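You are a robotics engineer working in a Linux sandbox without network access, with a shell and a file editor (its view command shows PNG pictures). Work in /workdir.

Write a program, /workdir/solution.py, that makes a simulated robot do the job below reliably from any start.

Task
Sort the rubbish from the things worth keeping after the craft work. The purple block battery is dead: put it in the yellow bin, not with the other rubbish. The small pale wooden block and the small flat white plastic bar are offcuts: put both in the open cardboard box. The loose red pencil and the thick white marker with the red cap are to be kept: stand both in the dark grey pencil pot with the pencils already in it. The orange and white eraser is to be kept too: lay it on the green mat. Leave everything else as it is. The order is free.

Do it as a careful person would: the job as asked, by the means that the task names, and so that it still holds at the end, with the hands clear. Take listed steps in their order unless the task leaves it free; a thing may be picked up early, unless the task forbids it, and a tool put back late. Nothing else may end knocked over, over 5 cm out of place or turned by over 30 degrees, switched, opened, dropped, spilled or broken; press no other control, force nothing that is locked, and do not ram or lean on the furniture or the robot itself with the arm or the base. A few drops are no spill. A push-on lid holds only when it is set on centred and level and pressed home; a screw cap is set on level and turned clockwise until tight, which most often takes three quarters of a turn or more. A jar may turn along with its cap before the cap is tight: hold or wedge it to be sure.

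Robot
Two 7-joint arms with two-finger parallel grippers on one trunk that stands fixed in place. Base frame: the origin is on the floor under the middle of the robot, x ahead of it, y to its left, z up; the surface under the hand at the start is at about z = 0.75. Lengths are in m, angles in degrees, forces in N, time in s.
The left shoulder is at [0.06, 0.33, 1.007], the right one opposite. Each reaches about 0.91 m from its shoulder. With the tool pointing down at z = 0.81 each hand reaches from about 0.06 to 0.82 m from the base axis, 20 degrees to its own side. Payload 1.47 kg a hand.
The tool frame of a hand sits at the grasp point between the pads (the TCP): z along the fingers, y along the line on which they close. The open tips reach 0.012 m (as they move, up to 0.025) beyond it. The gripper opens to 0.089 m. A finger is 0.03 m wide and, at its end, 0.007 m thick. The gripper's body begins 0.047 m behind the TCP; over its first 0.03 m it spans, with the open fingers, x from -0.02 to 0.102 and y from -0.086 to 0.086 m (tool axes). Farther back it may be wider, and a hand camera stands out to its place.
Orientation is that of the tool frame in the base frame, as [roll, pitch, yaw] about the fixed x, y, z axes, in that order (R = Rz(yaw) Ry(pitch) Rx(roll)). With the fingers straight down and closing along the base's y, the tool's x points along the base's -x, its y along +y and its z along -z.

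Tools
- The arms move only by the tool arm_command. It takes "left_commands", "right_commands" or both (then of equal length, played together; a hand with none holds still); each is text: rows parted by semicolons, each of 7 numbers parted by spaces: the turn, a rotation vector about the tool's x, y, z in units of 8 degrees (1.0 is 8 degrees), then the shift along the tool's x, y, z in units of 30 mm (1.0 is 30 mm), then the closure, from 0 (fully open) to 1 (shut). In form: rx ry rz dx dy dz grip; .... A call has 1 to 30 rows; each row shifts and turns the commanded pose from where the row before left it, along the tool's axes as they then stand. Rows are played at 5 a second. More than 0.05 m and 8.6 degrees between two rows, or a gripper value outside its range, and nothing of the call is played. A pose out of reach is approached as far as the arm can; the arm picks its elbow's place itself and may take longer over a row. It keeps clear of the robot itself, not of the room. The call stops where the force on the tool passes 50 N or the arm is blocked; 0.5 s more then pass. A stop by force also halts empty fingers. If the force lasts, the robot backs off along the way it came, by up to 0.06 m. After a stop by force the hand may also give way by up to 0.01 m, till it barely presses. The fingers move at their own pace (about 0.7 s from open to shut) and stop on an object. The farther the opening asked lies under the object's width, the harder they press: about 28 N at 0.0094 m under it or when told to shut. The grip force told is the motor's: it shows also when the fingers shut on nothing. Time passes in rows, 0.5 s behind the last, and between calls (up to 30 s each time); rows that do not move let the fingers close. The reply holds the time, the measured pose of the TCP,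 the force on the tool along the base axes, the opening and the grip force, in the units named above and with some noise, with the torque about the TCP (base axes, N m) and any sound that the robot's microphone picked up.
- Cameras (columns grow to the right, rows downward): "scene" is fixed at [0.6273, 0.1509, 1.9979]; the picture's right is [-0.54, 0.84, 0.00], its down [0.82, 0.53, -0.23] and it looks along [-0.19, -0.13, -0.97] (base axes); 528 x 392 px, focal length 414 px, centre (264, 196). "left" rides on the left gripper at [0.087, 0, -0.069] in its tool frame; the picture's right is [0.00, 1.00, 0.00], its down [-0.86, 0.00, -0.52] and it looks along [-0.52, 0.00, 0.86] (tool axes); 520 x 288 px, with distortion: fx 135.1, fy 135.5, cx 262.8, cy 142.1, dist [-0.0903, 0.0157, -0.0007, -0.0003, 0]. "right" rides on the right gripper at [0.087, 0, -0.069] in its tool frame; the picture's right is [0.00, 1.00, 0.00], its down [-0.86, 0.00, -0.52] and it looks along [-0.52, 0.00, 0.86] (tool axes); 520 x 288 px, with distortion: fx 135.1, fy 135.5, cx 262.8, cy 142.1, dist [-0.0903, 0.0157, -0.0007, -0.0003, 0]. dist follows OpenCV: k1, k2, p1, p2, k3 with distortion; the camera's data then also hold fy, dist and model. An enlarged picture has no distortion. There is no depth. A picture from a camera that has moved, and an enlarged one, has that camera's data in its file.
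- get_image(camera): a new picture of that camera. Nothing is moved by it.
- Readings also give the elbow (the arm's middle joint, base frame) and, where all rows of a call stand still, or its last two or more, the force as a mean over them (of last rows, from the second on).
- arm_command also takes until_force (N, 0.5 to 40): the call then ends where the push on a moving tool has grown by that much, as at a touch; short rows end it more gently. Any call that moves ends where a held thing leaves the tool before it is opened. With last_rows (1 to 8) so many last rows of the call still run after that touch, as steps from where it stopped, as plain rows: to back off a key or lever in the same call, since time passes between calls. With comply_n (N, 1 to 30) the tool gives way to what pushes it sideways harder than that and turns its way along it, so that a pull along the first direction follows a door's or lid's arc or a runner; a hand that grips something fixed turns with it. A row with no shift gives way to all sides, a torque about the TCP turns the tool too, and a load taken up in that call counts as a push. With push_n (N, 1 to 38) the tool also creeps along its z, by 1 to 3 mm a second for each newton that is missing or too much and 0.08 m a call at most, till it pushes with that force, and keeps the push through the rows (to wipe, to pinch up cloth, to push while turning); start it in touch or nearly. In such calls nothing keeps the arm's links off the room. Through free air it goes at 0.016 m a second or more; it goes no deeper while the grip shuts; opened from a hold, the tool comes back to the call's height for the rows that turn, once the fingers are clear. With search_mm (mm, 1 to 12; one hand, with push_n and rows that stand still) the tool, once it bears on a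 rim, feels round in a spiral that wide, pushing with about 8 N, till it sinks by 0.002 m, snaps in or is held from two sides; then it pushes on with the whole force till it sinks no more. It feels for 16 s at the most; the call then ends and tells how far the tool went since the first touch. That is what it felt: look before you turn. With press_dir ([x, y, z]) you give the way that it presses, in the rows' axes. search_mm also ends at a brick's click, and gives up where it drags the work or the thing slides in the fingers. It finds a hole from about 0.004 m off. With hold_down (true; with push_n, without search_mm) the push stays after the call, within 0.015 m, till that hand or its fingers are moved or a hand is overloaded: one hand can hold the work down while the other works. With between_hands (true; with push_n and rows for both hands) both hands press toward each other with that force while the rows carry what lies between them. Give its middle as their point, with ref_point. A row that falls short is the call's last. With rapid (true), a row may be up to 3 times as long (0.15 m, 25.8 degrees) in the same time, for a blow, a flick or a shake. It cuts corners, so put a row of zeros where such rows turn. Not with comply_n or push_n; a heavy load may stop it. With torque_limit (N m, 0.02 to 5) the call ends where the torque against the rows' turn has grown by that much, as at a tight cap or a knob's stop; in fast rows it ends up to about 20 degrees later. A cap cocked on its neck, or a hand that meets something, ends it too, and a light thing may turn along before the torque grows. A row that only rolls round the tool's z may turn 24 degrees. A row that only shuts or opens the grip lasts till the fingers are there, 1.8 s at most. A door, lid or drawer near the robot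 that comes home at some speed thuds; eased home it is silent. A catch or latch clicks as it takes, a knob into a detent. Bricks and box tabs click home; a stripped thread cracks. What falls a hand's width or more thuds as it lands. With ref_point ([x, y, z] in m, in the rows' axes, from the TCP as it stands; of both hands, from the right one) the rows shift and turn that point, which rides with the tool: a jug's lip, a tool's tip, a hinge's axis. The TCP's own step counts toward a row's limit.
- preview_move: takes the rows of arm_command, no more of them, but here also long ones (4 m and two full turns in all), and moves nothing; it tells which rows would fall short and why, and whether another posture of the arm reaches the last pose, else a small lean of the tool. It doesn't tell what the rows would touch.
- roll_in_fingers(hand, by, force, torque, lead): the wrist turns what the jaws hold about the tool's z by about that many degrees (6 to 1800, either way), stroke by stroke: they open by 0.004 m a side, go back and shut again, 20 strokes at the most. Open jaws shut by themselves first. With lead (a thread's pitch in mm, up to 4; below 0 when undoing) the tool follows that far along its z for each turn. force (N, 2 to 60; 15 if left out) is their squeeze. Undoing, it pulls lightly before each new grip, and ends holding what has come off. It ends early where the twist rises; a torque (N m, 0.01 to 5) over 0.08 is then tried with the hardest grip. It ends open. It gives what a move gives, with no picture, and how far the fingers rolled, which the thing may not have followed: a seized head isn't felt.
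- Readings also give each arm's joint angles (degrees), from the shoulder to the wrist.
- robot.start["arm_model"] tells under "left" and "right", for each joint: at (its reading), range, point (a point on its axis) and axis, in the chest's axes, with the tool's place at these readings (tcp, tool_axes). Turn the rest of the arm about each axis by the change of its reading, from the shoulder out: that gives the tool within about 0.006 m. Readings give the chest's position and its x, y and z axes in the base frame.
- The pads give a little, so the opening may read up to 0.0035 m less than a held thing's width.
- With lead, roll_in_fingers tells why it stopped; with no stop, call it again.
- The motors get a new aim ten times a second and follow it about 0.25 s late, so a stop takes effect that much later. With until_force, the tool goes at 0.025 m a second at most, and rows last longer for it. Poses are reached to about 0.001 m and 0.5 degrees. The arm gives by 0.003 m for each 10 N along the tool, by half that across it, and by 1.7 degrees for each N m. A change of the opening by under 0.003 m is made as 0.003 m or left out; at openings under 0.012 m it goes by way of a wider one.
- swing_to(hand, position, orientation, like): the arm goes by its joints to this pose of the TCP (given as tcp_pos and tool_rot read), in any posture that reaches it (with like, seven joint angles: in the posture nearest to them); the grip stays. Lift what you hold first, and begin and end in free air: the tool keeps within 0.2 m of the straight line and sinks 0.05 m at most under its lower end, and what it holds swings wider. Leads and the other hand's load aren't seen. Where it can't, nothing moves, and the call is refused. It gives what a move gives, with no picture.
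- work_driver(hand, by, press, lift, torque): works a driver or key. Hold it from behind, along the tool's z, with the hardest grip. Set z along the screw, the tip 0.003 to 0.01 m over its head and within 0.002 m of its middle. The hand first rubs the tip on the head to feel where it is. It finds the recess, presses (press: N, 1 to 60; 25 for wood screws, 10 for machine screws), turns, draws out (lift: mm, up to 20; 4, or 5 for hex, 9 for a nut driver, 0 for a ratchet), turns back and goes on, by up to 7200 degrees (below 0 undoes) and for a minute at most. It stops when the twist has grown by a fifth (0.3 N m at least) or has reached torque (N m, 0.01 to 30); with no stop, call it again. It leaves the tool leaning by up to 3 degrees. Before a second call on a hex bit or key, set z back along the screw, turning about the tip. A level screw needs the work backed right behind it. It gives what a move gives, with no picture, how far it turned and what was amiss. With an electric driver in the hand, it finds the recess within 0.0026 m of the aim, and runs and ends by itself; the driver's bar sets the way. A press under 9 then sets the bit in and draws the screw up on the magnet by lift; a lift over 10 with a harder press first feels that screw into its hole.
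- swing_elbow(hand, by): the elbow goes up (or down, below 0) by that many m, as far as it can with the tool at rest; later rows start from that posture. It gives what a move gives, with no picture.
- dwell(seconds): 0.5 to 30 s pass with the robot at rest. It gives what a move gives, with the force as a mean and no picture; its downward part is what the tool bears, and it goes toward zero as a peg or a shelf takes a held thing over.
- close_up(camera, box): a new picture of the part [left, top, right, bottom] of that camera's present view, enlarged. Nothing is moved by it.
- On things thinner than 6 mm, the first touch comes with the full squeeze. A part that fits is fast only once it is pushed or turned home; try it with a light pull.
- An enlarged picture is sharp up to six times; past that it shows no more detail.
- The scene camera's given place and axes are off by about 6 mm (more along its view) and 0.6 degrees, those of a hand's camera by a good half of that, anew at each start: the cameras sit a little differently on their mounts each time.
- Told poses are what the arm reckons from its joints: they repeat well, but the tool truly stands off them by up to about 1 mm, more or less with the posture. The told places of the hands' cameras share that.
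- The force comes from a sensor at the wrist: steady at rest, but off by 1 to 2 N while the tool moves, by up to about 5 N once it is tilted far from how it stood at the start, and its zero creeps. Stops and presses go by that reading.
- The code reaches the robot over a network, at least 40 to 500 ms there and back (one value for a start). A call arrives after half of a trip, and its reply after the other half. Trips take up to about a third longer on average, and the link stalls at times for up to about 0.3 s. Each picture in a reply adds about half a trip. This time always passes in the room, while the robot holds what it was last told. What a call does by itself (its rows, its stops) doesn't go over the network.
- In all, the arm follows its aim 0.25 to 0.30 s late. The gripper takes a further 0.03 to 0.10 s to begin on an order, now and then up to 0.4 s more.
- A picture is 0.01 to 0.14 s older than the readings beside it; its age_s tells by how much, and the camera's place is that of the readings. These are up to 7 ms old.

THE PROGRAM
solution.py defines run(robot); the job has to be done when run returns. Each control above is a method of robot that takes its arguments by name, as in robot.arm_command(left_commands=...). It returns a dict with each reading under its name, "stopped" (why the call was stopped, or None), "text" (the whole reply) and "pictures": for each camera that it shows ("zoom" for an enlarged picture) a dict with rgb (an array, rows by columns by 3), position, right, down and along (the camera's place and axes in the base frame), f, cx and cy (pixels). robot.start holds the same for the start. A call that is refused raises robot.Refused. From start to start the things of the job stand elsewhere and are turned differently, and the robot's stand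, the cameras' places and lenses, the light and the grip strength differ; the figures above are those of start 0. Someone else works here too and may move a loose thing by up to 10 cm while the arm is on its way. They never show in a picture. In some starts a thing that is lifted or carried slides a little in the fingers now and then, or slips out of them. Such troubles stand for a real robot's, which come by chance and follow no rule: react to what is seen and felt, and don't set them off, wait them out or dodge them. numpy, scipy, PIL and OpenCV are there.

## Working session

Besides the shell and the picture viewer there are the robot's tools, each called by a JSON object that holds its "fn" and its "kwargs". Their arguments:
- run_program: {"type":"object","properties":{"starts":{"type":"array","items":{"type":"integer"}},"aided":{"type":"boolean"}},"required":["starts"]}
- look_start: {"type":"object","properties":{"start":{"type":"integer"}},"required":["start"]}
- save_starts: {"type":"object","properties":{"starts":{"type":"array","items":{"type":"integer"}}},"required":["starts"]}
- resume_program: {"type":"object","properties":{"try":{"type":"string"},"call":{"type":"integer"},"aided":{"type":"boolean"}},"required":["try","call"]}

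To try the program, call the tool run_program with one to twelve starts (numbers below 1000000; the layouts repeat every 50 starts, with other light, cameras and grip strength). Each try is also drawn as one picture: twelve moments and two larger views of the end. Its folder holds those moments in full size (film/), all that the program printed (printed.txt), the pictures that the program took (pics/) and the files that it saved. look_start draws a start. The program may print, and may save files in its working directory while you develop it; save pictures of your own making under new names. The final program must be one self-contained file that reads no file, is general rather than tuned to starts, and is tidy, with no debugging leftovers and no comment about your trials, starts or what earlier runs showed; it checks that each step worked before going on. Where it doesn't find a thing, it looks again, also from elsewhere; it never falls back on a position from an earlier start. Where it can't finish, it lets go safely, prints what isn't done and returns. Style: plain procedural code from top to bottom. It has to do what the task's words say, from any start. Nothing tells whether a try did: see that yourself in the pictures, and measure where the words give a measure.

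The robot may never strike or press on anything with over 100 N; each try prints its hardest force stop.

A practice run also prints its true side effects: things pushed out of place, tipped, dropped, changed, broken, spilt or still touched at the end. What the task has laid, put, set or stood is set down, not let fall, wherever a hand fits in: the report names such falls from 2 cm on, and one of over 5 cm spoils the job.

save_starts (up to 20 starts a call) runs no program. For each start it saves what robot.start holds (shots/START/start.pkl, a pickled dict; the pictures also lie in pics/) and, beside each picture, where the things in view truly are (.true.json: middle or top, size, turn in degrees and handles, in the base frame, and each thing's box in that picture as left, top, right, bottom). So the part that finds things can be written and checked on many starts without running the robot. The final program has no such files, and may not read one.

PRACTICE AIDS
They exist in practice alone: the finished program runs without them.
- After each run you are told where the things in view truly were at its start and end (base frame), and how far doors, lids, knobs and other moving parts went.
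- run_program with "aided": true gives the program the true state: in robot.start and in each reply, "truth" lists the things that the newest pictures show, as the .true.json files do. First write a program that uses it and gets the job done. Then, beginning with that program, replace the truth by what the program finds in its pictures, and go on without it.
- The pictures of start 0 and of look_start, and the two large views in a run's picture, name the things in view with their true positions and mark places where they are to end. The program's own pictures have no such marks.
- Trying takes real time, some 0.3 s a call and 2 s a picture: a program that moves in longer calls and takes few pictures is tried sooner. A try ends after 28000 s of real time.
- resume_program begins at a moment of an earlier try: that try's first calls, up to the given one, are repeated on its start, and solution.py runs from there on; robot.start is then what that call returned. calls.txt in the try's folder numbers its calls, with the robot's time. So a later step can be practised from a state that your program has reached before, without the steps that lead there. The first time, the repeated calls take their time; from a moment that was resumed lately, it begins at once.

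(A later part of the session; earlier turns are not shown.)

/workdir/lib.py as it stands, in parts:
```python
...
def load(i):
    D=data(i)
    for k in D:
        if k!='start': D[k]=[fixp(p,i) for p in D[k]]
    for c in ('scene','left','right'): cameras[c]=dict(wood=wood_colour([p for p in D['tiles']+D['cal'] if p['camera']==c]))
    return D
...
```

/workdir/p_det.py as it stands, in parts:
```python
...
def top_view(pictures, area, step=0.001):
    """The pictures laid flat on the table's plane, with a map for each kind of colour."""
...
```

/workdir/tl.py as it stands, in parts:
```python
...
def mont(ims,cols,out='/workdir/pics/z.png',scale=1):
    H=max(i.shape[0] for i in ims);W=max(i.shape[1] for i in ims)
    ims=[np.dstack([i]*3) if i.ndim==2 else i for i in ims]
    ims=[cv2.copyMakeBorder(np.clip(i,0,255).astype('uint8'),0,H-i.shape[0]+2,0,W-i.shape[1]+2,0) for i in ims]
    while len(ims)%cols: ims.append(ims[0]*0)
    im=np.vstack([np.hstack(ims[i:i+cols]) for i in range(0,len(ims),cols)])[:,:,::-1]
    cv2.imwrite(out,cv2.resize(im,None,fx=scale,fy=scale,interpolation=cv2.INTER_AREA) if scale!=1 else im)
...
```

```bash
cd /workdir && cat p_move.py
```

```text
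# ---------------------------------------------------------------- moving the arms

def note(reply, yaws=None):
    for hand, arm in arms.items():
        axes = Rotation.from_euler('xyz', reply[hand + '_tool_rot'], degrees=True).as_matrix()
        yaw, tilt, roll = Rotation.from_matrix(np.diag([-1, 1, -1]) @ axes).as_euler('ZYX', degrees=True)
        yaw = nearest_turn(-yaw, (yaws or {}).get(hand, arm['pose'][3]))
        arm.update(pose=np.r_[reply[hand + '_tcp_pos'], yaw, tilt, roll], axes=axes,
                   joints=np.array(reply[hand + '_joint angles']), width=reply[hand + '_width'])
    return reply


def set_up_arms(start):
    for hand in SIDE:
        model = {key: np.array(value, float) for key, value in start['arm_model'][hand].items()}
        chest, origin = np.array(start['chest axes']), np.array(start['chest position'])
        model.update(point=model['point'] @ chest + origin, tcp=model['tcp'] @ chest + origin,
                     axis=model['axis'] @ chest / np.linalg.norm(model['axis'], axis=1)[:, None],
                     tool_axes=Rotation.from_matrix((model['tool_axes'] @ chest).T).as_matrix())
        arms[hand] = dict(model=model, shoulder=model['point'][1], pose=np.zeros(6), grip=0.0)
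    note(start)


def forward(hand, joints):
    """The tool's place and axes, and the joints' points and axes, at these joint angles."""
    model = arms[hand]['model']
    spin, shift, points, axes = np.eye(3), np.zeros(3), [], []
    for point, axis, angle in zip(model['point'], model['axis'], np.radians(joints - model['at'])):
        points.append(spin @ point + shift)
        axes.append(spin @ axis)
        spin = spin @ turn(axis * angle)
        shift = points[-1] - spin @ point
    return spin @ model['tcp'] + shift, spin @ model['tool_axes'], np.array(points), np.array(axes)


def inverse(hand, joints, pose):
    """The joint angles near the given ones that reach the pose, and the joints' points; else None."""
    wanted = frame(pose)
    for _ in range(12):
        tcp, tool, points, axes = forward(hand, joints)
        miss = np.r_[pose[:3] - tcp, 0.3 * tool @ turn_between(tool, wanted)]
        if np.abs(miss).max() < 5e-4:
            return joints, points
        jacobian = np.vstack([np.cross(axes, tcp - points).T, 0.3 * axes.T])
        joints = joints + np.degrees(jacobian.T @ np.linalg.solve(jacobian @ jacobian.T + 2e-4 * np.eye(6), miss))
    return None


def steps(start, path, step=0.04):
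    poses = []
    for end in path:
        count = int(max(np.linalg.norm(end[:3] - start[:3]) / step, np.linalg.norm(end[3:] - start[3:]) / 7.5)) + 1
        poses.extend(np.linspace(start, end, count + 1)[1:])
        start = end
    return poses


def arc(hand, start, end, height, bulge=0.0, stride=0.2):
    """A path that rises to the height, swings round the shoulder and comes down on the end pose."""
    centre = arms[hand]['shoulder']
    ends = [[apart(p, centre), np.arctan2(p[1] - centre[1], p[0] - centre[0]), max(p[2], height), *p[3:]]
            for p in (start, end)]
    polar = np.linspace(*ends, 2 + int(abs(ends[1][1] - ends[0][1]) / stride))
    polar[:, 0] += bulge * np.sin(np.linspace(0, np.pi, len(polar)))
    return [np.r_[centre[0] + r * np.cos(a), centre[1] + r * np.sin(a), rest] for r, a, *rest in polar] + [end]


def move(robot, hand, path, step=0.04, **options):
    """Follow the path; returns why the arm stopped on the way, or None."""
    arm = arms[hand]
    poses = steps(arm['pose'], path, step)
    poses += poses[-1:] * 2
    for first in range(0, len(poses), 30):
        part = poses[first:first + 30]
        at, axes, rows = arm['pose'][:3], arm['axes'], []
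        for pose in steps(arm['pose'], part[:1], step)[:-1] + part:
            rows.append([*np.degrees(turn_between(axes, frame(pose))) / 8, *(pose[:3] - at) @ axes / 0.03, arm['grip']])
            at, axes = pose[:3], frame(pose)
        for rows in (rows[k:k + 30] for k in range(0, len(rows), 30)):
            text = ';'.join(' '.join('%.5f' % value for value in row) for row in rows)
            reply = robot.arm_command(**{hand + '_commands': text}, **options)
            note(reply, {hand: (arm['pose'][3] + part[-1][3]) / 2})
            if reply['stopped']:
                return reply['stopped']
    if np.linalg.norm(arm['pose'][:3] - poses[-1][:3]) > 0.006 or np.abs(arm['pose'][3:] - poses[-1][3:]).max() > 3:
        return 'fell short'
    return None


def feel(robot, hand, pose, force=4.0):
    """Go gently to the pose; returns why the arm stopped on the way, or None."""
    return move(robot, hand, [pose], step=0.005, until_force=force)


def set_grip(robot, hand, width):
    arms[hand]['grip'] = float(np.clip(1 - width / FULL_WIDTH, 0, 1))
    note(robot.arm_command(**{hand + '_commands': '0 0 0 0 0 0 %.4f' % arms[hand]['grip']}))
    return arms[hand]['width']


# ---------------------------------------------------------------- room for the hand

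def tip_length(width):
    return np.sqrt(0.055 ** 2 - (min(width, FULL_WIDTH) / 2 - 0.0085) ** 2) - 0.0294


def hand_boxes(width):
    """The hand as boxes in the tool frame, mirrored in y: low corner, high corner."""
    half, tip = width / 2, tip_length(width)
    return np.array([[-0.015, half, tip - 0.042, 0.015, half + 0.007, tip],
                     [-0.008, half, tip - 0.045, 0.008, half + 0.015, tip - 0.008],
                     [-0.016, -1, -0.05, 0.016, half + 0.02, tip - 0.042],
                     [-0.008, -1, -0.05, 0.008, half + 0.034, tip - 0.054],
                     [-0.008, -1, -0.075, 0.008, 0.055 + 0.35 * width, tip - 0.061],
                     [-0.025, -1, -0.08, 0.025, 0.052, -0.047],
                     [-0.038, -1, -0.29, 0.038, 0.052, -0.08],
                     [-0.055, -1, -0.122, 0, 0.018, -0.08],
                     [0.075, -1, -0.103, 0.111, 0.02, -0.067],
                     [0, -1, -0.13, 0.095, 0.02, -0.09]])


def gap(points, pose, boxes):
    """The least distance from the boxes to the points, below zero where one lies inside."""
    local = (points - pose[:3]) @ frame(pose)
    local[:, 1] = np.abs(local[:, 1])
    local = local[(local[:, 1] < 0.11) & (np.abs(local[:, 0] - 0.03) < 0.11)]
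    if not len(local):
        return 0.025
    out = np.maximum(boxes[:, None, :3] - local, local - boxes[:, None, 3:])
    distance = np.linalg.norm(np.maximum(out, 0), axis=2) + np.minimum(out.max(2), 0)
    return min(0.025, distance.min())


def outline(length, width, height, step=0.006):
    corners = np.array([[-1, -1], [1, -1], [1, 1], [-1, 1], [-1, -1]]) * [length / 2, width / 2]
    edge = np.vstack([np.linspace(a, b, 2 + int(np.linalg.norm(b - a) / step))[1:] for a, b in zip(corners, corners[1:])])
    return np.column_stack([edge, np.full(len(edge), height)])


def pot_pens():
    """Points along the pens that stand in the pot, and their radii."""
    lines = [np.column_stack([np.linspace(foot, top, 40), np.full(40, radius)]) for foot, top, radius in room['pens']]
    return np.vstack(lines + [np.zeros((0, 4))])


def obstacles(but=None):
    """Points on all that stands on the table, each with the points beneath it: the hand comes from above."""
    tops = [room['clutter']]
    for name, thing in things.items():
        if name == 'pot':
            shape = np.vstack([ring(radius, POT_HEIGHT) for radius in (POT_INSIDE, 0.036)])
            pens = pot_pens()
            tops += [pens[:, :3] + pens[:, 3:] * side for side in ([1, 0, 1], [-1, 0, 1], [0, 1, 1], [0, -1, 1])]
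        elif name == 'box':
            shape = np.vstack([outline(0.162, 0.203, 0.14), outline(0.172, 0.213, 0.14), outline(0.208, 0.247, 0.13, 0.012)])
        elif name == 'bin':
            shape = np.vstack([outline(0.14, 0.2, 0.125), outline(0.15, 0.235, 0.125)])
        elif name != but:
            shape = outline(*thing['size']) + [0, 0, thing['base'] - TABLE]
        else:
            continue
        tops.append(placed(shape, thing['place']))
    tops = np.vstack(tops)
    points = np.vstack([tops - [0, 0, depth] for depth in np.arange(0, 0.16, 0.01)])
    points = points[points[:, 2] > TABLE + 0.002]
    cells = np.round(points / 0.003).astype(int) @ [1, 1000, 1000000]
    return points[np.unique(cells, return_index=True)[1]]


def rehearse(hand, joints, start, path, points=np.zeros((0, 3))):
    """The joint angles at the end of the path, or None if the arm can't follow it with ease."""
    limits = arms[hand]['model']['range']
    tall = points[points[:, 2] > TABLE + 0.04][::5]
    for pose in steps(start, path, 0.05):
        found = inverse(hand, joints, pose)
        if found is None:
            return None
        joints, links = found
        wrist, flange = links[5], pose[:3] - 0.247 * frame(pose)[:, 2]
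        camera = pose[:3] + frame(pose) @ [0.094, 0, -0.085]
        body = np.vstack([np.linspace(links[3], wrist, 6), flange])
        bases = [apart(np.array([pose[:3], camera, wrist, flange]), arm['shoulder']).min() for arm in arms.values()]
        if ((joints < limits[:, 0] + 10).any() or (joints > limits[:, 1] - 10).any()
                or min(bases) < 0.17 or np.linalg.norm(wrist - links[1]) > 0.638 or links[3, 2] < 1.05 or body[:, 2].min() < TABLE + 0.09):
            return None
        if body[:, 2].min() < TABLE + 0.23 and len(tall) and np.linalg.norm(tall[:, None] - body, axis=2).min() < 0.06:
            return None
    return joints


def posture(hand, pose):
    """Joint angles with the elbow up that reach the pose, or None."""
    out = pose[:3] - 0.247 * frame(pose)[:, 2] - arms[hand]['shoulder']
    bearing, side = np.degrees(np.arctan2(out[1], out[0])), SIDE[hand]
    wrist = np.clip(side * (pose[3] - bearing) - 180, -150, 150)
    joints = np.array([-side * bearing, 10, 0, 110, 0, 60, wrist])
    start = np.r_[forward(hand, joints)[0], bearing + side * (wrist + 180), 0, 0]
    return rehearse(hand, joints, start, [pose])


def unwound(hand, pose):
    """The pose with each yaw, a full turn apart, that the wrist may have for it."""
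    yaws = (pose[3] % 360 + np.array([-720, -360, 0, 360])) * SIDE[hand]
    return [np.r_[pose[:3], yaw * SIDE[hand], pose[4:]] for yaw in yaws if -90 < yaw < 340]


def strain(hand, pose):
    """A small cost for a wrist that is far from the middle of its turn, or a long reach."""
    out = pose[:2] - arms[hand]['shoulder'][:2]
    twist = SIDE[hand] * (pose[3] - np.degrees(np.arctan2(out[1], out[0]))) - 180
    return 0.004 * (twist / 150) ** 4 + 0.05 * max(0, np.linalg.norm(out) - 0.55)


def travel(robot, hand, pose):
    """Bring the empty hand to the pose, over all that stands on the table and with the elbow up."""
    arm = arms[hand]
    if apart(arm['pose'], pose) < 0.012 and np.abs(arm['pose'][3:] - pose[3:]).max() < 12:
        return move(robot, hand, [pose])
    path = arc(hand, arm['pose'], pose, HIGH, stride=1.2)
    if arm['pose'][2] < HIGH - 0.02:
        move(robot, hand, path[:1])
    for stop in path[1:-1]:
        joints = posture(hand, stop)
        angles = Rotation.from_matrix(frame(stop)).as_euler('xyz', degrees=True).tolist()
        if joints is None and stop is not path[-2]:
            continue
        try:
            like = (arm['joints'] if joints is None else joints).tolist()
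            note(robot.swing_to(hand=hand, position=stop[:3].tolist(), orientation=angles, like=like), {hand: stop[3]})
        except robot.Refused as e:
            LOG('REFUSED', e)
            move(robot, hand, arc(hand, arm['pose'], stop, HIGH))
    return move(robot, hand, [pose])


def park(robot, hands=tuple(SIDE)):
    """Take the arms off the table and out of the scene camera's way."""
    for hand in hands:
        pose = np.array([0.08, 0.74 * SIDE[hand], 1.05, 267 * SIDE[hand], 0, 0])
        if apart(arms[hand]['pose'], pose) > 0.02:
            travel(robot, hand, pose)
```

```bash
cd /workdir && cat p_job.py p_aid.py p_dev.py
```

```text
# ---------------------------------------------------------------- choosing grips and places

def easy(hand, options, points, height, origin=None):
    """Yield the options (a pose, its worth and more) that the arm gets to with ease, the best first."""
    options = [dict(option, pose=pose, worth=option['worth'] - strain(hand, pose), hand=hand)
               for option in options for pose in unwound(hand, option['pose'])
               if apart(pose[:3] - 0.247 * frame(pose)[:, 2], arms[hand]['shoulder']) < 0.71]
    tried = np.zeros((0, 6))
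    for option in sorted(options, key=lambda option: -option['worth']):
        pose = option['pose']
        if len(tried) < 80 and not (np.abs(tried - pose) < [0.02, 0.02, 0.02, 5, 5, 5]).all(1).any():
            tried = np.vstack([tried, pose])
            if origin:
                joints = rehearse(hand, origin['joints'], origin['pose'], arc(hand, origin['pose'], pose, height), points)
            else:
                above = raised(pose, max(0, height - pose[2]))
                joints = posture(hand, above)
                joints = None if joints is None else rehearse(hand, joints, above, [pose], points)
            if joints is not None:
                yield dict(option, joints=joints)


def grip_pose(thing, quarter, tilt, roll, along):
    """The pose that takes the thing with the lowest corner of the finger tips just clear of its rest."""
    length, width, height = thing['size']
    across = length if quarter % 2 else width
    pose = np.array([0, 0, 0, thing['place'][2] + 90 * quarter, tilt, roll])
    corner = frame(pose) @ [-0.015 * np.sign(tilt), 0, tip_length(across)]
    level = thing['base'] + max(0.001 + (across / 2 + 0.012) * abs(np.sin(np.radians(roll))), height - 0.019)
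    pose[:3] = np.r_[thing['place'][:2], level] + along * heading(pose[3]) - corner
    return pose, across


def grips(hand, name, thing, points, to_stand):
    """Yield the ways to take the thing, the best first. A pen that is to stand is taken aslant by its top end."""
    length, width, height = thing['size']
    if to_stand:
        ways = [((0, tilt, 0, PEN_HOLD[name]), 0.01 * k) for k, tilt in enumerate(PEN_TILTS)]
    else:
        ways = [((quarter, tilt, roll, shift - 0.008 * np.sign(tilt)), 4e-4 * abs(tilt) + 7e-4 * abs(roll) + 0.3 * abs(shift))
                for quarter in range(4) for tilt in (0, 15, -15, 30, -30) for roll in (0, 10, -10, 20, -20)
                for shift in ((0, length / 4, -length / 4) if quarter % 2 == 0 and length > 0.04 else (0,))]
    near = points[apart(points, thing['place']) < 0.35]
    options = []
    for way, cost in ways:
        pose, across = grip_pose(thing, *way)
        if across < 0.065 and (across + 0.012) * abs(np.sin(np.radians(way[2]))) < height:
            for play in (0.022, 0.012):
                clear = gap(near, pose, hand_boxes(across + play))
                if clear > (0.006 if to_stand else 0.001):
                    worth = min(clear, 0.012) + play / 6 - cost - (0.02 if across > 0.03 else 0)
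                    options.append(dict(pose=pose, worth=worth, across=across, opening=across + play, way=way))
    return easy(hand, options, points, HIGH)


def load_of(name, thing, pose):
    """How the thing sits in a hand that took it in this pose."""
    length, width, height = thing['size']
    across = abs(np.sin(np.radians(thing['place'][2] - pose[3]))) > 0.7
    centre = (np.r_[thing['place'][:2], thing['base'] + height / 2] - pose[:3]) @ frame(pose) * [1, 0, 1]
    return dict(name=name, size=thing['size'], centre=centre, tilt=pose[4], twist=thing['place'][2] - pose[3],
                width=length if across else width, length=width if across else length)


def pose_to_lay(load, x, y, base, yaw):
    pose = np.array([x, y, base + load['size'][2] / 2, yaw, load['tilt'], 0])
    pose[:3] -= frame(pose) @ load['centre']
    return pose


def laying_gap(load, pose, points):
    """The room round the hand and round what it holds, as it lays it down in this pose."""
    middle = np.r_[pose[:3] + frame(pose) @ load['centre'], pose[3], 0, 0]
    half = np.array([load['length'], load['width'], load['size'][2]]) / 2
    return min(gap(points, pose, hand_boxes(load['width'] + 0.008)), gap(points, middle, np.r_[-half, half][None]))


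def container_options(load, container, points):
    place = things[container]['place']
    near = points[apart(points, place) < 0.17]
    for drop in np.arange(0, 0.045, 0.008):
        options = []
        for yaw in place[2] + np.arange(0, 360, 15):
            spots = placed(grid(-0.04, 0.041, -0.07, 0.071, 0.01, 0).reshape(-1, 3), place)
            spots = spots[np.abs((spots - np.r_[place[:2], 0]) @ heading(yaw + 90)) < 0.021]
            poses = [pose_to_lay(load, x, y, FLOOR + drop, yaw) for x, y, _ in spots]
            clear = [laying_gap(load, pose, near) - 0.02 * apart(pose, place) for pose in poses]
            if max(clear) > 0.005:
                options.append(dict(pose=poses[np.argmax(clear)], worth=max(clear), drop=drop))
        if options:
            return options
    return []


def free_spots(area, radius):
    """Spots of the area ('mat' or 'top') with nothing within the radius, and the room that each has."""
    spots, free = room['spots'], room[area]
    for thing in things.values():
        if 'size' in thing and thing['size'][2] < 0.06:
            free = np.minimum(free, apart(spots, thing['place']) - thing['size'][0] / 2)
    return spots[free > radius], free[free > radius]


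def mat_options(load, points):
    spots, free = free_spots('mat', 0.04)
    options = []
    for spot, spare in zip(spots, free):
        for yaw in range(0, 360, 45):
            pose = pose_to_lay(load, spot[0], spot[1], FLOOR, yaw)
            options.append(dict(pose=pose, worth=0.3 * min(spare, 0.06) - 0.05 * spot[0]))
    options.sort(key=lambda option: -option['worth'])
    return [option for option in options[:800] if laying_gap(load, option['pose'], points) > 0.015]


def channels(radius):
    """Spots in the pot, each the best near it, where an upright pen passes the others, with the room left."""
    centre = things['pot']['place']
    spots = grid(-0.03, 0.03, -0.03, 0.03, 0.001, 0).reshape(-1, 3) + [centre[0], centre[1], 0]
    spots = spots[apart(spots, centre) < POT_INSIDE - radius - 0.0005]
    pens = pot_pens()
    clear = POT_INSIDE - apart(spots, centre)
    if len(pens):
        clear = np.minimum(clear, (apart(spots[:, None], pens) - pens[:, 3]).min(1))
    for spot in room['jams']:
        clear = clear - 0.004 * (apart(spots, centre + spot) < 0.005)
    found = []
    for k in np.argsort(-clear):
        if len(found) < 6 and all(apart(spots[k], spot) > 0.012 for spot, _ in found):
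            found.append((spots[k], clear[k] - radius))
    return found


def pose_to_stand(load, spot, yaw):
    pose = np.array([spot[0], spot[1], FLOOR + load['size'][0] / 2, yaw, load['tilt'] - 90, 0])
    pose[:3] -= frame(pose) @ load['centre']
    return pose


def pot_options(load, points):
    near = points[apart(points, things['pot']['place']) < 0.3]
    options = []
    for spot, spare in channels(load['size'][2] / 2):
        for yaw in range(0, 360, 6):
            choices = []
            for drop in (0, 0.007, 0.014):
                pose = raised(pose_to_stand(load, spot, yaw), drop)
                clear = gap(near, pose, hand_boxes(load['width'] + 0.006))
                worth = min(clear, 0.005) + 0.1 * clear + 2 * min(spare, 0.002) - 0.15 * drop
                choices.append(dict(pose=pose, spot=spot, drop=drop, worth=worth, clear=clear, spare=spare))
            options.append(max(choices, key=lambda option: option['worth']))
    return [option for option in options if option['clear'] > -0.006]


def best_home(hand, load, points, origin):
    home = HOME[load['name']]
    if home == 'pot':
        return next(easy(hand, pot_options(load, points), points, 1.05, origin), None)
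    if home == 'mat':
        return next(easy(hand, mat_options(load, points), points, 0.98, origin), None)
    return next(easy(hand, container_options(load, home, points), points, 0.98, origin), None)


def takers(name):
    """The hands that reach the thing's home."""
    return [hand for hand in SIDE if HOME[name] == 'mat' or apart(things[HOME[name]]['place'], arms[hand]['shoulder']) < 0.75]


def direct_job(name, thing, points):
    """The best grip with which one hand takes the thing all the way home, or None."""
    jobs = []
    for hand in takers(name):
        tried = set()
        for grip in grips(hand, name, thing, points, name in PEN_HOLD):
            if len(tried) < 3 and (grip['way'][1], grip['across']) not in tried:
                tried.add((grip['way'][1], grip['across']))
                home = best_home(hand, load_of(name, thing, grip['pose']), points, grip)
                if home:
                    jobs.append(dict(grip, worth=grip['worth'] + home['worth'], home=home))
                    break
    return max(jobs, key=lambda job: job['worth'], default=None)


def best_stage(hand, load, points, origin):
    """A free place where this hand can lay its load for a grip that takes it home."""
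    name = load['name']
    taker = min(takers(name) or [hand], key=lambda other: apart(things.get(HOME[name], things['pot'])['place'], arms[other]['shoulder']))
    spots, free = free_spots('top', load['size'][0] / 2 + 0.015)
    cost = sum(np.abs(apart(spots, arms[other]['shoulder']) - 0.42) for other in (hand, taker)) - 2 * np.minimum(free, 0.11)
    tried = []
    for spot in spots[np.argsort(cost)]:
        if len(tried) >= 12 or any(apart(spot, other) < 0.04 for other in tried):
            continue
        tried.append(spot)
        options = []
        for yaw in range(0, 360, 15 if name in PEN_HOLD else 45):
            thing = dict(place=np.r_[spot[:2], yaw + load['twist']], size=load['size'], base=spot[2])
            pose = pose_to_lay(load, *spot, yaw)
            if laying_gap(load, pose, points) > 0.012:
                for other in takers(name):
                    grip = next(grips(other, name, thing, points, name in PEN_HOLD), None)
                    options += [dict(pose=pose, worth=grip['worth'])] if grip else []
        for stage in easy(hand, options, points, 0.98, origin):
            return stage
    return None


def choose_job(name):
    thing, points = things[name], obstacles(name)
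    job = direct_job(name, thing, points)
    if job:
        return job
    choices = [next(grips(hand, name, thing, points, False), None) for hand in SIDE]
    for grip in sorted(filter(None, choices), key=lambda grip: -grip['worth']):
        if best_stage(grip['hand'], load_of(name, thing, grip['pose']), points, grip):
            return dict(grip, home=None)
    return None


# ---------------------------------------------------------------- taking and setting down

def back_off(robot, hand):
    pose = arms[hand]['pose']
    move(robot, hand, [raised(pose, 0.03)], step=0.01)
    move(robot, hand, [raised(pose, max(0.04, 0.98 - pose[2]))])


def take(robot, name):
    """Take the thing from where it lies. Returns the job and the load, or None with the hand empty."""
    for _ in range(5):
        job = choose_job(name)
        if job is None:
            return None
        hand, planned = job['hand'], things[name]['place']
        LOG('job', name, hand, job['pose'], job['way'][:3], job['opening'], 'home' if job['home'] else 'relay')
        park(robot, [other for other in SIDE if other != hand])
        arms[hand]['grip'] = 1 - job['opening'] / FULL_WIDTH
        travel(robot, hand, raised(job['pose'], 0.07))
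        if not look_closely(robot, hand, name):
            return None
        thing = things[name]
        thing['place'][2] = nearest_turn(thing['place'][2], planned[2], 360 if name in PEN_HOLD else 180)
        pose, across = grip_pose(thing, *job['way'])
        pose[3] = job['pose'][3] + thing['place'][2] - planned[2]
        if apart(pose, job['pose']) < 0.008 and abs(pose[3] - job['pose'][3]) < 10 and across == job['across']:
            break
    else:
        return None
    move(robot, hand, [raised(pose, 0.06)])
    if not move(robot, hand, [raised(pose, 0.012)], step=0.01, until_force=5):
        lying = thing['size'][2] < 0.02
        touched = feel(robot, hand, raised(pose, -0.006 if lying else 0))
        if arms[hand]['pose'][2] < pose[2] + 0.002:
            if touched:
                rise = tip_length(across) - tip_length(job['opening']) + 0.0008
                move(robot, hand, [raised(arms[hand]['pose'], rise)])
            width = set_grip(robot, hand, 0)
            LOG('grip', name, 'dz', arms[hand]['pose'][2] - pose[2], 'width', width)
            if abs(width - across) < 0.005:
                load = load_of(name, thing, arms[hand]['pose'])
                return job, dict(load, gripped=width)
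            set_grip(robot, hand, job['opening'])
    back_off(robot, hand)
    return None


def holding(hand, load):
    return arms[hand]['width'] > load['gripped'] - 0.004


def carry(robot, hand, load, pose, height):
    """Bring the load over the pose, keeping it off the pot and the other containers if the arm can."""
    arm, points = arms[hand], obstacles(load['name'])
    end = raised(pose, max(0, height - pose[2]))
    routes = []
    for bulge in (0, 0.04, -0.04, 0.08, -0.08, 0.12, -0.12, 0.16):
        path = arc(hand, arm['pose'], end, height, bulge)
        under = np.array(steps(arm['pose'], path, 0.01))
        under = under[np.r_[True, apart(under[1:], under[:-1]) > 0.002]]
        risk = (under[:, 0] < room['edge'] + 0.06).sum()
        for name, radius in (('pot', 0.11), ('bin', 0.16), ('box', 0.17)):
            if name != HOME[load['name']]:
                risk += np.maximum(0, 1 - apart(under, things[name]['place']) / radius).sum() * 4
        routes.append((risk + 20 * abs(bulge), bulge, path))
    for _, bulge, path in sorted(routes):
        if bulge == 0 or rehearse(hand, arm['joints'], arm['pose'], path + [pose], points) is not None:
            return move(robot, hand, path, step=0.03) is None and holding(hand, load)


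def let_go(robot, hand, load):
    set_grip(robot, hand, load['gripped'] + 0.009)
    back_off(robot, hand)


def lower(robot, hand, load, pose, beyond):
    """Lower the load till it touches. Returns how far above the pose that was."""
    if not move(robot, hand, [raised(pose, 0.012)], step=0.01, until_force=4):
        feel(robot, hand, raised(pose, -beyond))
    LOG('lowered', load['name'], arms[hand]['pose'][2] - pose[2], arms[hand]['width'])
    return arms[hand]['pose'][2] - pose[2]


def deliver(robot, job, load):
    """Set the load down at its home, or at a free place if the job has no home. True if it was."""
    hand, name = job['hand'], load['name']
    height = 1.05 if job['home'] and name in PEN_HOLD else 0.98
    move(robot, hand, [raised(arms[hand]['pose'], 0.03)], step=0.01)
    for _ in range(5):
        if not holding(hand, load):
            break
        points = obstacles(name)
        goal = (best_home if job['home'] else best_stage)(hand, load, points, arms[hand])
        if goal is None:
            break
        pose = goal['pose']
        LOG('goal', name, pose, *['%s %.4f' % (k, goal[k]) for k in ('worth', 'drop', 'clear', 'spare') if k in goal])
        if name in PEN_HOLD and job['home']:
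            move(robot, hand, [raised(arms[hand]['pose'], max(0, 0.9 - arms[hand]['pose'][2]))])
            SAVE('held0', name, shoot(robot, hand, arms[hand]['pose'][:3] + (load['centre'] + outline(0.19, 0.05, 0) @ frame([0, 0, 0, 0, load['tilt'], 0])) @ arms[hand]['axes'].T), load=load)
        if not carry(robot, hand, load, pose, height):
            continue
        if job['home'] and HOME[name] != 'mat':
            planned = things[HOME[name]]['place'].copy()
            look_closely(robot, hand, HOME[name])
            if name in PEN_HOLD:
                SAVE('held1', name, shoot(robot, hand, arms[hand]['pose'][:3] + (load['centre'] + outline(0.19, 0.05, 0) @ frame([0, 0, 0, 0, load['tilt'], 0])) @ arms[hand]['axes'].T), load=load)
            if apart(planned, things[HOME[name]]['place']) > 0.004:
                continue
        if lower(robot, hand, load, pose, 0 if goal.get('drop') else 0.008) < 0.012 and holding(hand, load):
            let_go(robot, hand, load)
            things[name] = dict(size=load['size'], base=FLOOR, place=np.r_[(pose[:3] + frame(pose) @ load['centre'])[:2], pose[3] + load['twist']])
            return True
        if 'spot' in goal:
            room['jams'].append(goal['spot'] - things['pot']['place'])
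        back_off(robot, hand)
    LOG('deliver failed', name, arms[hand]['width'])
    if holding(hand, load):
        carry(robot, hand, load, job['pose'], 0.98)
        lower(robot, hand, load, job['pose'], 0.008)
    let_go(robot, hand, load)
    return False


def run(robot):
    things.clear()
    room.update(jams=[], pens=[])
    set_up_arms(robot.start)
    for name in HOME:
        for _ in range(5):
            park(robot)
            survey(robot)
            if name not in things:
                continue
            taken = take(robot, name)
            if taken and deliver(robot, *taken) and taken[0]['home']:
                if name in PEN_HOLD:
                    things.pop(name, None)
                break
        else:
            print('Not done:', name)
    park(robot)
def grid(x0, x1, y0, y1, step, z):
    x, y = np.meshgrid(np.arange(x0, x1, step), np.arange(y0, y1, step), indexing='ij')
    return np.dstack([x, y, np.full_like(x, z)])
def ring(r,z,n=48):
    a=np.arange(n)*2*np.pi/n
    return np.column_stack([r*np.cos(a),r*np.sin(a),np.full(n,z)])
NAMES={'bar':'acrylic bar','block':'beech block','eraser':'eraser','marker':'marker pen','pencil':'blunt pencil','battery':'block battery','box':'open cardboard box','bin':'used battery bin','pot':'pencil pot'}
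def from_truth(T):
    d={t['name']:t for t in T if t['name']!='blunt pencil' or t['centre'][1]<0.55}; pens=[]
    for n,k in NAMES.items():
        if k in d:
            t=d[k]; z0,z1=t['foot_top_z']
            if z0>0.80: continue
            if n in PEN_HOLD and z1-z0>0.06:
                things.pop(n,None); pens.append(t); continue
            things[n]=dict(place=np.r_[t['centre'][:2],t['yaw']],size=tuple(t['size'][:2])+(z1-z0,),base=z0)
            if n=='battery' and z1-z0<0.04: things[n]['size']=(0.049,0.044-(z1-z0),z1-z0)
    pens+=[t for t in T if t['name']=='pencil']
    if len(pens)>=6:
        room['pens']=[]
        for q in pens:
            L=q['size'][0]; c=np.array(q['centre']); h=q['foot_top_z'][1]-q['foot_top_z'][0]; r=q['size'][2]/2
            th=np.arccos(min(1,(h-0.0017)/L)) if r<0.005 else np.radians(abs(q['tilt']-90)); d=np.sin(th)*heading(q['yaw'])+[0,0,np.cos(th)]
            room['pens'].append((c-d*L/2,c+d*L/2,r+0.0003))
    return d
def survey(robot):
    d=from_truth(robot.get_image(camera='scene')['truth'])
    room['clutter']=np.zeros((0,3)); p=things['pot']['place']; room['edge']=p[0]-0.28
    S=grid(0.2,0.8,-0.45,0.45,0.01,TABLE).reshape(-1,3)
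    mat=np.minimum(S[:,0]-p[0]-0.061,0.3-np.abs(S[:,1]-p[1]+0.05)); S[mat>0,2]=FLOOR
    room['spots']=S; room['mat']=np.minimum(mat,np.minimum(S[:,1]-p[1]+0.16,p[0]+0.16-S[:,0]))
    room['top']=np.min([-mat,0.32-np.abs(S[:,1]-p[1]),S[:,0]-room['edge'],apart(S,p)-0.06,apart(S,things['bin']['place'])-0.13,apart(S,things['box']['place'])-0.15],0)
def look_closely(robot,hand,name):
    from_truth(robot.get_image(camera='scene')['truth'])
    p=placed(outline(0.16,0.16,things[name]['size'][2]) if name not in ('box','bin') else outline(0.3,0.3,0.14),things[name]['place'])
    pic=shoot(robot,hand,p)
    if pic: from_truth(pic['truth']); SAVE('look',name,pic)
    return True
def shoot(robot, camera, points):
    lens = robot.start['pictures'][camera]
    axes, eye = np.column_stack([lens['right'], lens['down'], lens['along']]), lens['position']
    if camera != 'scene':
        spin = arms[camera]['axes'] @ Rotation.from_euler('xyz', robot.start[camera + '_tool_rot'], degrees=True).as_matrix().T
        axes, eye = spin @ axes, arms[camera]['pose'][:3] + spin @ (eye - robot.start[camera + '_tcp_pos'])
    rays = (points - eye) @ axes
    rays = np.clip(rays[:, :2] / np.maximum(rays[:, 2:], 1e-3), -1.8, 1.8)
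    squared = (rays ** 2).sum(1, keepdims=True)
    k1, k2 = lens.get('dist', [0, 0])[:2]
    pixels = rays * (1 + k1 * squared + k2 * squared ** 2) * lens['f'] + [lens['cx'], lens['cy']]
    size = lens['rgb'].shape[1::-1]
    low, high = np.clip(pixels.min(0), 0, size), np.clip(pixels.max(0), 0, size)
    if (high - low).min() < 12:
        return None
    r = robot.close_up(camera=camera, box=[int(value) for value in (*low, *high)])
    return dict(r['pictures']['zoom'], cam=camera, truth=r['truth'], pose=arms[camera]['pose'] if camera != 'scene' else None)

import time, pickle, traceback
np.set_printoptions(precision=4, suppress=True, linewidth=250)
_D = dict(t=0, truth={}, pics=[])
def LOG(*a):
    with open('log.txt', 'a') as f:
        print('%6.1f' % _D['t'], *[round(x, 4) if isinstance(x, float) else x for x in a], file=f)
def SAVE(kind, name, pic, **kw):
    _D['pics'].append(dict(kind=kind, name=name, pic=pic, t=_D['t'], T=dict(_D['truth']), **kw))
class _Spy:
    def __init__(self, robot): self.__dict__['r'] = robot
    def __getattr__(self, k):
        f = getattr(self.r, k)
        if k in ('start', 'Refused'): return f
        def call(**kw):
            r = f(**kw); _D['t'] = r.get('t', _D['t']); _D['n'] = _D.get('n', 0) + 1
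            h = 'left' if 'left_commands' in kw else 'right' if 'right_commands' in kw else kw.get('hand')
            extra = {x: r[x] for x in r if not x.startswith(('left_', 'right_', 'chest', 'left joints', 'right joints')) and x not in ('t', 'text', 'stopped', 'truth', 'pictures')}
            if h and h + '_tcp_pos' in r:
                LOG('   #%d' % _D['n'], h[0], np.array(r[h + '_tcp_pos']), 'w', r[h + '_width'], 'F', r[h + '_ft_force'], 'q', np.round(r[h + '_joint angles']).astype(int), 'ez', r[h + '_elbow'][2], r['stopped'] or '', extra or '')
            for t in r.get('truth', []):
                if t['name'] == 'pencil' or 'yaw' not in t or (t['name'] == 'blunt pencil' and t['centre'][1] > 0.55 and t['centre'][0] > 0.6): continue
                o = _D['truth'].get(t['name'])
                if o and (np.abs(np.array(o['centre']) - t['centre']).max() > 0.002 or abs(o['yaw'] - t['yaw']) > 3):
                    near = min(np.linalg.norm(np.array(t['centre']) - a['pose'][:3]) for a in arms.values()) if h is None else np.linalg.norm(np.array(t['centre']) - r[h + '_tcp_pos'])
                    LOG('   # truth' if near < 0.075 else 'MOVED', t['name'], o['centre'], o['yaw'], '->', t['centre'], t['yaw'], t['tilt'], 'hand %.2f' % near)
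                _D['truth'][t['name']] = t
            return r
        return call
_run = run
def run(robot):
    t0 = time.process_time()
    try: _run(_Spy(robot))
    except Exception: LOG(traceback.format_exc()); print('CRASH', traceback.format_exc()[-150:])
    pickle.dump(_D['pics'], open('pics.pkl', 'wb'))
    LOG('cpu', time.process_time() - t0)
```

```bash
cd /workdir && cat p_det.py lib.py t_d1.py tl.py ed.py lg.sh
```

```text
# ---------------------------------------------------------------- finding things in pictures

def top_view(pictures, area, step=0.001):
    """The pictures laid flat on the table's plane, with a map for each kind of colour."""
    eye, wood = pictures[0]['eye'], cameras[pictures[0]['camera']]['wood']
    rgb, seen = flatten(pictures, grid(*area, step, TABLE))
    light, red, blue = chroma(blur(rgb, 0.6))
    red, blue = red - wood[0], blue - wood[1]
    green = ramp(red, -0.45, -0.8) * ramp(blue, 0.5, 0.35)
    yellow = ramp(blue, -0.25, -0.45) * ramp(np.abs(red), 0.25, 0.15)
    brown = ramp(np.abs(red), 0.22, 0.13) * ramp(np.abs(blue), 0.22, 0.12)
    grey = ramp(blue, 0.08, 0.18) * ramp(red, 0.03, -0.06) * ramp(red, -0.5, -0.35)
    fine = light - blur(light, 0.004 / step)
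    every = round(0.004 / step)
    ground = (seen & (np.maximum(green, brown) > 0.5))[::every, ::every].astype(np.float32)
    level = (light + 0.3 * green)[::every, ::every]
    filled = np.where(ground > 0, level, (blur(level * ground, 6) + 1e-3 * np.median(level)) / (blur(ground, 6) + 1e-3))
    shade = cv2.medianBlur(np.clip(filled * 40, 0, 255).astype(np.uint8), 19).astype(np.float32) / 40
    light = light - cv2.resize(blur(shade, 1.5), light.shape[::-1])
    maps = dict(green=green, yellow=yellow, brown=brown,
                white=grey * ramp(light, 0.25, 0.5),
                slate=grey * ramp(light, 0.05, -0.15),
                metal=grey * ramp(light, -0.15, 0.3),
                pale=brown * ramp(light, 0.12, 0.32),
                dark=ramp(light, -0.35, -0.7),
                red=ramp(red, 0.06, 0.3) * ramp(blue, 0.0, 0.1) * ramp(light, -0.9, -0.6),
                orange=(ramp(red, -0.12, -0.03) * ramp(blue, 0.22, 0.12) * ramp(light + red - np.minimum(blue, 0), 0.12, 0.32)
                        * ramp(red - 0.25 * np.minimum(blue, 0), 0.75, 0.6)),
                purple=ramp(light, 0.0, -0.25) * ramp(red, -0.05, 0.08) * ramp(blue, 0.15, 0.28),
                bare=np.maximum(brown * ramp(light, 0.33, 0.25) * ramp(light, -0.7, -0.5), green),
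                ridge=ramp(fine, -0.03, 0.09), groove=ramp(fine, 0.03, -0.07))
    return dict({key: value * seen for key, value in maps.items()}, rgb=rgb, seen=seen, step=step, eye=eye,
                axes=np.array([[0.0, 1, 0], [1, 0, 0], [0, 0, -1]]), f=(eye[2] - TABLE) / step,
                cx=(eye[1] - area[2]) / step, cy=(eye[0] - area[0]) / step, L=light, U=red, V=blue)


def patch(x0, x1, y0, y1, z, count=24):
    """Points spread evenly over a level rectangle."""
    along, across = (np.arange(count) + 0.5) / count, (np.arange(count) * 0.618034 % 1 * (count - 1) + 0.5) / count
    a, b = (along, across) if x1 - x0 >= y1 - y0 else (across, along)
    return np.column_stack([x0 + a * (x1 - x0), y0 + b * (y1 - y0), np.full(count, z)])


def ring(radius, z, count=48):
    angles = np.arange(count) * 2 * np.pi / count
    return np.column_stack([radius * np.cos(angles), radius * np.sin(angles), np.full(count, z)])


def face(colour, x0, x1, width, z, ends=(0, 1), rim=0.004):
    """Terms for a rectangle that has the colour while its surroundings don't."""
    half = width / 2
    round_it = [patch(x0, x1, half, half + rim, z), patch(x0, x1, -half - rim, -half, z)]
    round_it += [patch(x, x + rim, -half, half, z) for x in np.array([x0 - rim, x1])[list(ends)]]
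    return [(colour, patch(x0, x1, -half, half, z, 48), 1)] + [(colour, points, -0.8) for points in round_it]


def lip(x0, x1, y0, y1, z, inward):
    """Terms for the lit top edge of a wall with shade inside it."""
    return [('ridge', patch(x0, x1, y0, y1, z), 0.9), ('groove', patch(x0, x1, y0, y1, z) + [*inward, 0], 0.7)]


# For each thing, the ways it may lie: its size so, and terms (colour, points, weight; below 0 for "not this colour").
LOOKS = {
    'bar': [((0.06, 0.016, 0.005), face('white', -0.03, 0.03, 0.016, 0.007))],
    'block': [((0.06, 0.018, 0.009), face('pale', -0.03, 0.03, 0.018, 0.009))],
    'eraser': [((0.062, 0.022, 0.012), face('white', 0.0085, 0.031, 0.022, 0.012)
                + face('orange', -0.0295, 0.0085, 0.023, 0.012, ends=(0,)))],
    'marker': [((0.135, 0.018, 0.018), face('red', 0.021, 0.068, 0.018, 0.01, ends=(1,), rim=0.006)
                + face('white', -0.06, 0.018, 0.017, 0.01))],
    'pencil': [((0.138, 0.008, 0.007), face('red', -0.069, 0.0525, 0.008, 0.004)
                + [('bare', np.vstack([patch(-0.07, 0.07, y, y + 0.004, 0) for y in (-0.014, 0.01)]), 0.9)])],
    'battery': [((0.026, 0.018, 0.049),
                 [('slate', np.vstack([patch(-0.012, 0.012, y - 0.0015, y + 0.0015, 0.046, 12) for y in (0.0062, -0.0062)]
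                                      + [patch(x - 0.001, x + 0.001, -0.005, 0.005, 0.046, 5) for x in (-0.0115, 0, 0.0115)]), 1)]
                 + [('metal', ring(0.0018, 0.048, 6) + [x, 0, 0], 1) for x in (0.0064, -0.0064)]
                 + [('bare', ring(0.045, 0, 16), 0.7)])],
    'box': [((0.208, 0.247, 0.14), [('brown', patch(-0.07, 0.07, -0.09, 0.09, 0.14, 8), 1)]
             + lip(-0.085, -0.081, -0.1, 0.1, 0.14, (0.0045, 0)) + lip(0.081, 0.085, -0.1, 0.1, 0.14, (-0.0045, 0))
             + lip(-0.08, 0.08, 0.1015, 0.1055, 0.14, (0, -0.0045)) + lip(-0.08, 0.08, -0.1055, -0.1015, 0.14, (0, 0.0045)))],
    'pot': [((0.072, 0.072, 0.095), [('dark', np.vstack([ring(radius, 0.095, 16) for radius in (0.012, 0.022, 0.028)]), 1),
                                     ('ridge', ring(0.035, 0.095), 0.9), ('groove', ring(0.031, 0.095), 0.9),
                                     ('bare', ring(0.075, 0, 24), 0.9)])],
}


def rate(view, terms, places, floor=0.0):
    """How well the view fits the terms at each place, from 0 to 1. Places that sink to the floor are given up."""
    total = np.ones(len(places), np.float32)
    spots = ((places[:, 0] - view['eye'][0]) * 1j + places[:, 1] - view['eye'][1]).astype(np.complex64)
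    spins = np.exp(-1j * np.radians(places[:, 2])).astype(np.complex64)
    for colour, points, weight in terms:
        alive = np.flatnonzero(total > floor)
        if len(alive):
            offsets = (points[:, 0] * 1j + points[:, 1]).astype(np.complex64)
            gain = (view['f'] / (view['eye'][2] - TABLE - points[:, 2])).astype(np.float32)
            pixels = (spots[alive, None] + spins[alive, None] * offsets) * gain + np.complex64(view['cx'] + 1j * view['cy'])
            share = sample(view[colour], pixels.view(np.float32).reshape(len(alive), -1, 2)).mean(1)
            total[alive] *= 1 - weight * (1 - share) if weight > 0 else 1 + weight * share
    return total


def best_fits(view, size, terms, area):
    """The places within the area where the terms fit best, each with its rating."""
    step, turn_step = (0.004 if size[1] > 0.1 else 0.002), (3 if size[0] > 0.1 else 8)
    colour, points, _ = terms[0]
    anchor = points.mean(0)
    spots = grid(*area, step, TABLE + anchor[2])
    spots = spots[sample(blur(view[colour], 0.002 / view['step']), project(view, spots)) > 0.2]
    yaws = np.arange(0, 1 if size[0] == size[1] else 360 if size[0] > 0.061 and size[1] < 0.1 else 180, turn_step)
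    shifts = np.column_stack([anchor[0] * np.cos(np.radians(yaws)), anchor[0] * np.sin(np.radians(yaws)), -yaws])
    places = (spots[:, None] * [1, 1, 0] - shifts).reshape(-1, 3)
    if not len(places):
        return []
    ratings = np.concatenate([rate(view, terms, part, 0.015) for part in np.array_split(places, len(places) // 60000 + 1)])
    cube = np.stack(np.meshgrid(*[np.linspace(-1, 1, 5)] * 3), -1).reshape(-1, 3) * [step, step, turn_step]
    fits = []
    for _ in range(5):
        place = places[ratings.argmax()]
        ratings[(apart(places, place) < 0.012) & (np.abs(nearest_turn(places[:, 2] - place[2], 0)) < 20)] = 0
        for scale in (1, 1, 0.5, 0.25, 0.12):
            near = rate(view, terms, place + scale * cube)
            place = place + scale * cube[near.argmax()]
        fits.append((float(near.max()), place))
    return fits


def fit_bin(view):
    """The bin's place, from the yellow outline that its eight corners make, and how well that fits."""
    yellow = cv2.morphologyEx(view['yellow'], cv2.MORPH_OPEN, np.ones((round(0.014 / view['step']),) * 2))
    count, labels, stats, middles = cv2.connectedComponentsWithStats((yellow > 0.5).astype(np.uint8))
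    if count < 2:
        return []
    biggest = 1 + stats[1:, cv2.CC_STAT_AREA].argmax()
    corners = np.vstack([outline(0.145, 0.23, 0, 1), outline(0.15, 0.235, 0.125, 1)])
    soft = blur(view['yellow'], 0.0015 / view['step'])

    def misfit(place):
        hull = cv2.convexHull(project(view, placed(corners, place)).astype(np.float32))[:, 0]
        edges = np.roll(hull, -1, 0) - hull
        points = hull[:, None] + edges[:, None] * np.linspace(0.03, 0.97, 30)[:, None]
        outward = (edges[:, ::-1] * [1, -1] / np.linalg.norm(edges, axis=1)[:, None])[:, None] / view['step']
        fit = sum(sample(soft, points - depth * outward) - sample(soft, points + depth * outward) for depth in (0.002, 0.006, 0.015))
        return -np.average(fit.mean(1), weights=np.linalg.norm(edges, axis=1)) / 3

    middle = on_level(view, middles[biggest], TABLE + 0.07)
    starts = sorted((np.r_[middle[:2], yaw] for yaw in range(0, 180, 10)), key=misfit)[:3]
    fits = [minimize(misfit, start, method='Nelder-Mead',
                     options=dict(initial_simplex=start + np.diag([0, 0.01, 0.01, 6])[:, 1:], xatol=0.01, fatol=1e-4)) for start in starts]
    return [(-fit.fun, fit.x) for fit in fits]


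def locate(view, name, area):
    """All fits of the thing within the area, the best first."""
    if name == 'bin':
        found = [dict(rating=rating, place=place, size=(0.15, 0.235, 0.125)) for rating, place in fit_bin(view)]
    else:
        found = [dict(rating=rating, place=place, size=size)
                 for size, terms in LOOKS[name] for rating, place in best_fits(view, size, terms, area)]
    return sorted(found, key=lambda thing: -thing['rating'])


import pickle, json, time, sys, glob
exec(''.join(open('/workdir/p_%s.py'%p).read() for p in ('head','pic','det','move')))
from tl import truth, start, data, mont, IDS
np.set_printoptions(precision=3,suppress=True,linewidth=200)
def LOG(*a): pass
N={'bar':'acrylic bar','block':'beech block','eraser':'eraser','marker':'marker pen','pencil':'blunt pencil','battery':'block battery','box':'open cardboard box','bin':'used battery bin','pot':'pencil pot'}
CAL=pickle.load(open('/workdir/cal.pkl','rb'))
def fixp(p,i):
    c=p.get('camera') or p['cam']; return mounted(dict(p,camera=c),CAL[i][6*['scene','left','right'].index(c):][:6])
def load(i):
    D=data(i)
    for k in D:
        if k!='start': D[k]=[fixp(p,i) for p in D[k]]
    for c in ('scene','left','right'): cameras[c]=dict(wood=wood_colour([p for p in D['tiles']+D['cal'] if p['camera']==c]))
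    return D
def rep(n,f,t):
    per={'bar':180,'block':180,'box':180,'bin':180,'battery':180,'pot':1e-9}.get(n,360)
    if not f: return 'none'.ljust(30)
    p=f[0]['place']; e=(p[:2]-t['centre'][:2])*1e3; other=max([0]+[g['rating'] for g in f if np.hypot(*(g['place'][:2]-t['centre'][:2]))>0.03])
    return '%.2f/%.2f %4.1f %4.1f %4.0f%s'%(f[0]['rating'],other,*e,(p[2]-t['yaw']+per/2)%per-per/2,'!!' if np.hypot(*e)>6 else '  ')
from lib import *
names=sys.argv[1:] or list(N); tm={n:0 for n in names}; print('  ',*[n.ljust(26) for n in names])
for i in IDS:
    D=load(i); T=truth(i); t0=time.time()
    V=top_view(D['tiles']+D['s used battery bin']+D['s open cardboard box']+D['whole'],(0.1,0.95,-0.85,0.9)); tv=time.time()-t0
    s='%2d'%i
    for n in names:
        t0=time.time()
        area={'box':(0.22,0.6,0.1,0.72)}.get(n,(0.18,0.8,-0.48,0.45))
        s+=' '+rep(n,locate(V,n,area),T[N[n]]); tm[n]+=time.time()-t0
    print(s)
print({n:round(t/12,1) for n,t in tm.items()},tv)
import json,pickle,numpy as np
def truth(i):
    d={}
    for c in ('scene','left','right'):
        for t in json.load(open(f'/workdir/shots/{i}/pics/000_{c}.true.json'))['things']:
            if t['name']=='pencil':
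                d.setdefault('pencil',{})[tuple(t['centre'])]=t
            else: d.setdefault(t['name'],t)
    d['pencil']=list(d.get('pencil',{}).values())
    return d
def start(i): return pickle.load(open(f'/workdir/shots/{i}/start.pkl','rb'))
import cv2
def data(i): return pickle.load(open(f'/workdir/data/{i}.pkl','rb'))
def mont(ims,cols,out='/workdir/pics/z.png',scale=1):
    H=max(i.shape[0] for i in ims);W=max(i.shape[1] for i in ims)
    ims=[np.dstack([i]*3) if i.ndim==2 else i for i in ims]
    ims=[cv2.copyMakeBorder(np.clip(i,0,255).astype('uint8'),0,H-i.shape[0]+2,0,W-i.shape[1]+2,0) for i in ims]
    while len(ims)%cols: ims.append(ims[0]*0)
    im=np.vstack([np.hstack(ims[i:i+cols]) for i in range(0,len(ims),cols)])[:,:,::-1]
    cv2.imwrite(out,cv2.resize(im,None,fx=scale,fy=scale,interpolation=cv2.INTER_AREA) if scale!=1 else im)
IDS=(0,1,2,3,4,7,9,10,14,21,27,39)
def cdata(i):
    from vis import mount
    D=data(i); x=pickle.load(open('/workdir/cal.pkl','rb'))[i]
    for k,v in D.items():
        if k!='start': D[k]=[mount(p,x[6*['scene','left','right'].index(p['cam']):][:6]) for p in v]
    return D
def sub(f,a,b,n=1):
    s=open(f).read(); assert a in s,(f,a); open(f,'w').write(s.replace(a,b) if n==0 else s.replace(a,b,n))
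def between(f,a,b,new):
    s=open(f).read(); i=s.index(a); j=s.index(b,i+1) if b else len(s); open(f,'w').write(s[:i]+new+s[j:])
#!/bin/bash
# lg.sh run start [width]        -> events;  lg.sh run start t0 t1 -> all lines between the times
f=$(ls runs/*$1_start$2/log.txt)
tidy() { sed -E "s/np.float64|array//g; s/ \{'st.*//; s/stopped in row [0-9]+ \([a-z ]*\): /STOP /; s/the force on the tool changed.*/touch/; s/; the commanded.*//; s/q \[.*\] ez [0-9.]*//; s/ +/ /g; s/\x27//g"; }
if [ -z "$4" ]; then grep -v '   #' $f | tidy | cut -c1-${3:-150}; else awk -v a=$3 -v b=$4 '$1>=a && $1<=b' $f | tidy | cut -c1-150; fi
```

```bash
cd /workdir && python3 -c "
from lib import *
D=load(0)
for k,v in D.items():
    if k!='start': print(k,len(v),v[0]['camera'],v[0]['rgb'].shape,int(v[0]['f']),v[0]['eye'])
ims=[]
for i in (0,3):
    D=load(i)
    V=top_view(D['tiles']+D['s used battery bin']+D['s open cardboard box']+D['whole'],(0.1,0.95,-0.85,0.9))
    ims.append(V['rgb'][::-1,::-1])
mont(ims,1,scale=0.7)
"
```

```text
cal 8 right (289, 520, 3) 241 [ 0.352 -0.062  1.077]
block battery 1 right (289, 520, 3) 328 [ 0.539 -0.042  1.048]
marker pen 1 right (289, 520, 3) 347 [ 0.469 -0.036  1.049]
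eraser 1 right (289, 520, 3) 345 [0.394 0.072 1.046]
used battery bin 1 right (289, 520, 3) 194 [ 0.417 -0.281  1.137]
pot 3 left (289, 520, 3) 239 [0.527 0.101 1.048]
blunt pencil 1 left (289, 520, 3) 349 [0.449 0.113 1.038]
beech block 1 left (289, 520, 3) 353 [ 0.244 -0.15   1.04 ]
acrylic bar 1 left (289, 520, 3) 349 [0.651 0.165 1.037]
open cardboard box 1 left (289, 520, 3) 194 [0.413 0.405 1.126]
whole 1 scene (392, 528, 3) 414 [0.628 0.146 2.008]
tiles 4 scene (392, 528, 3) 998 [0.628 0.146 2.008]
s used battery bin 1 scene (392, 528, 3) 998 [0.628 0.146 2.008]
s open cardboard box 1 scene (392, 528, 3) 1001 [0.628 0.146 2.008]
```

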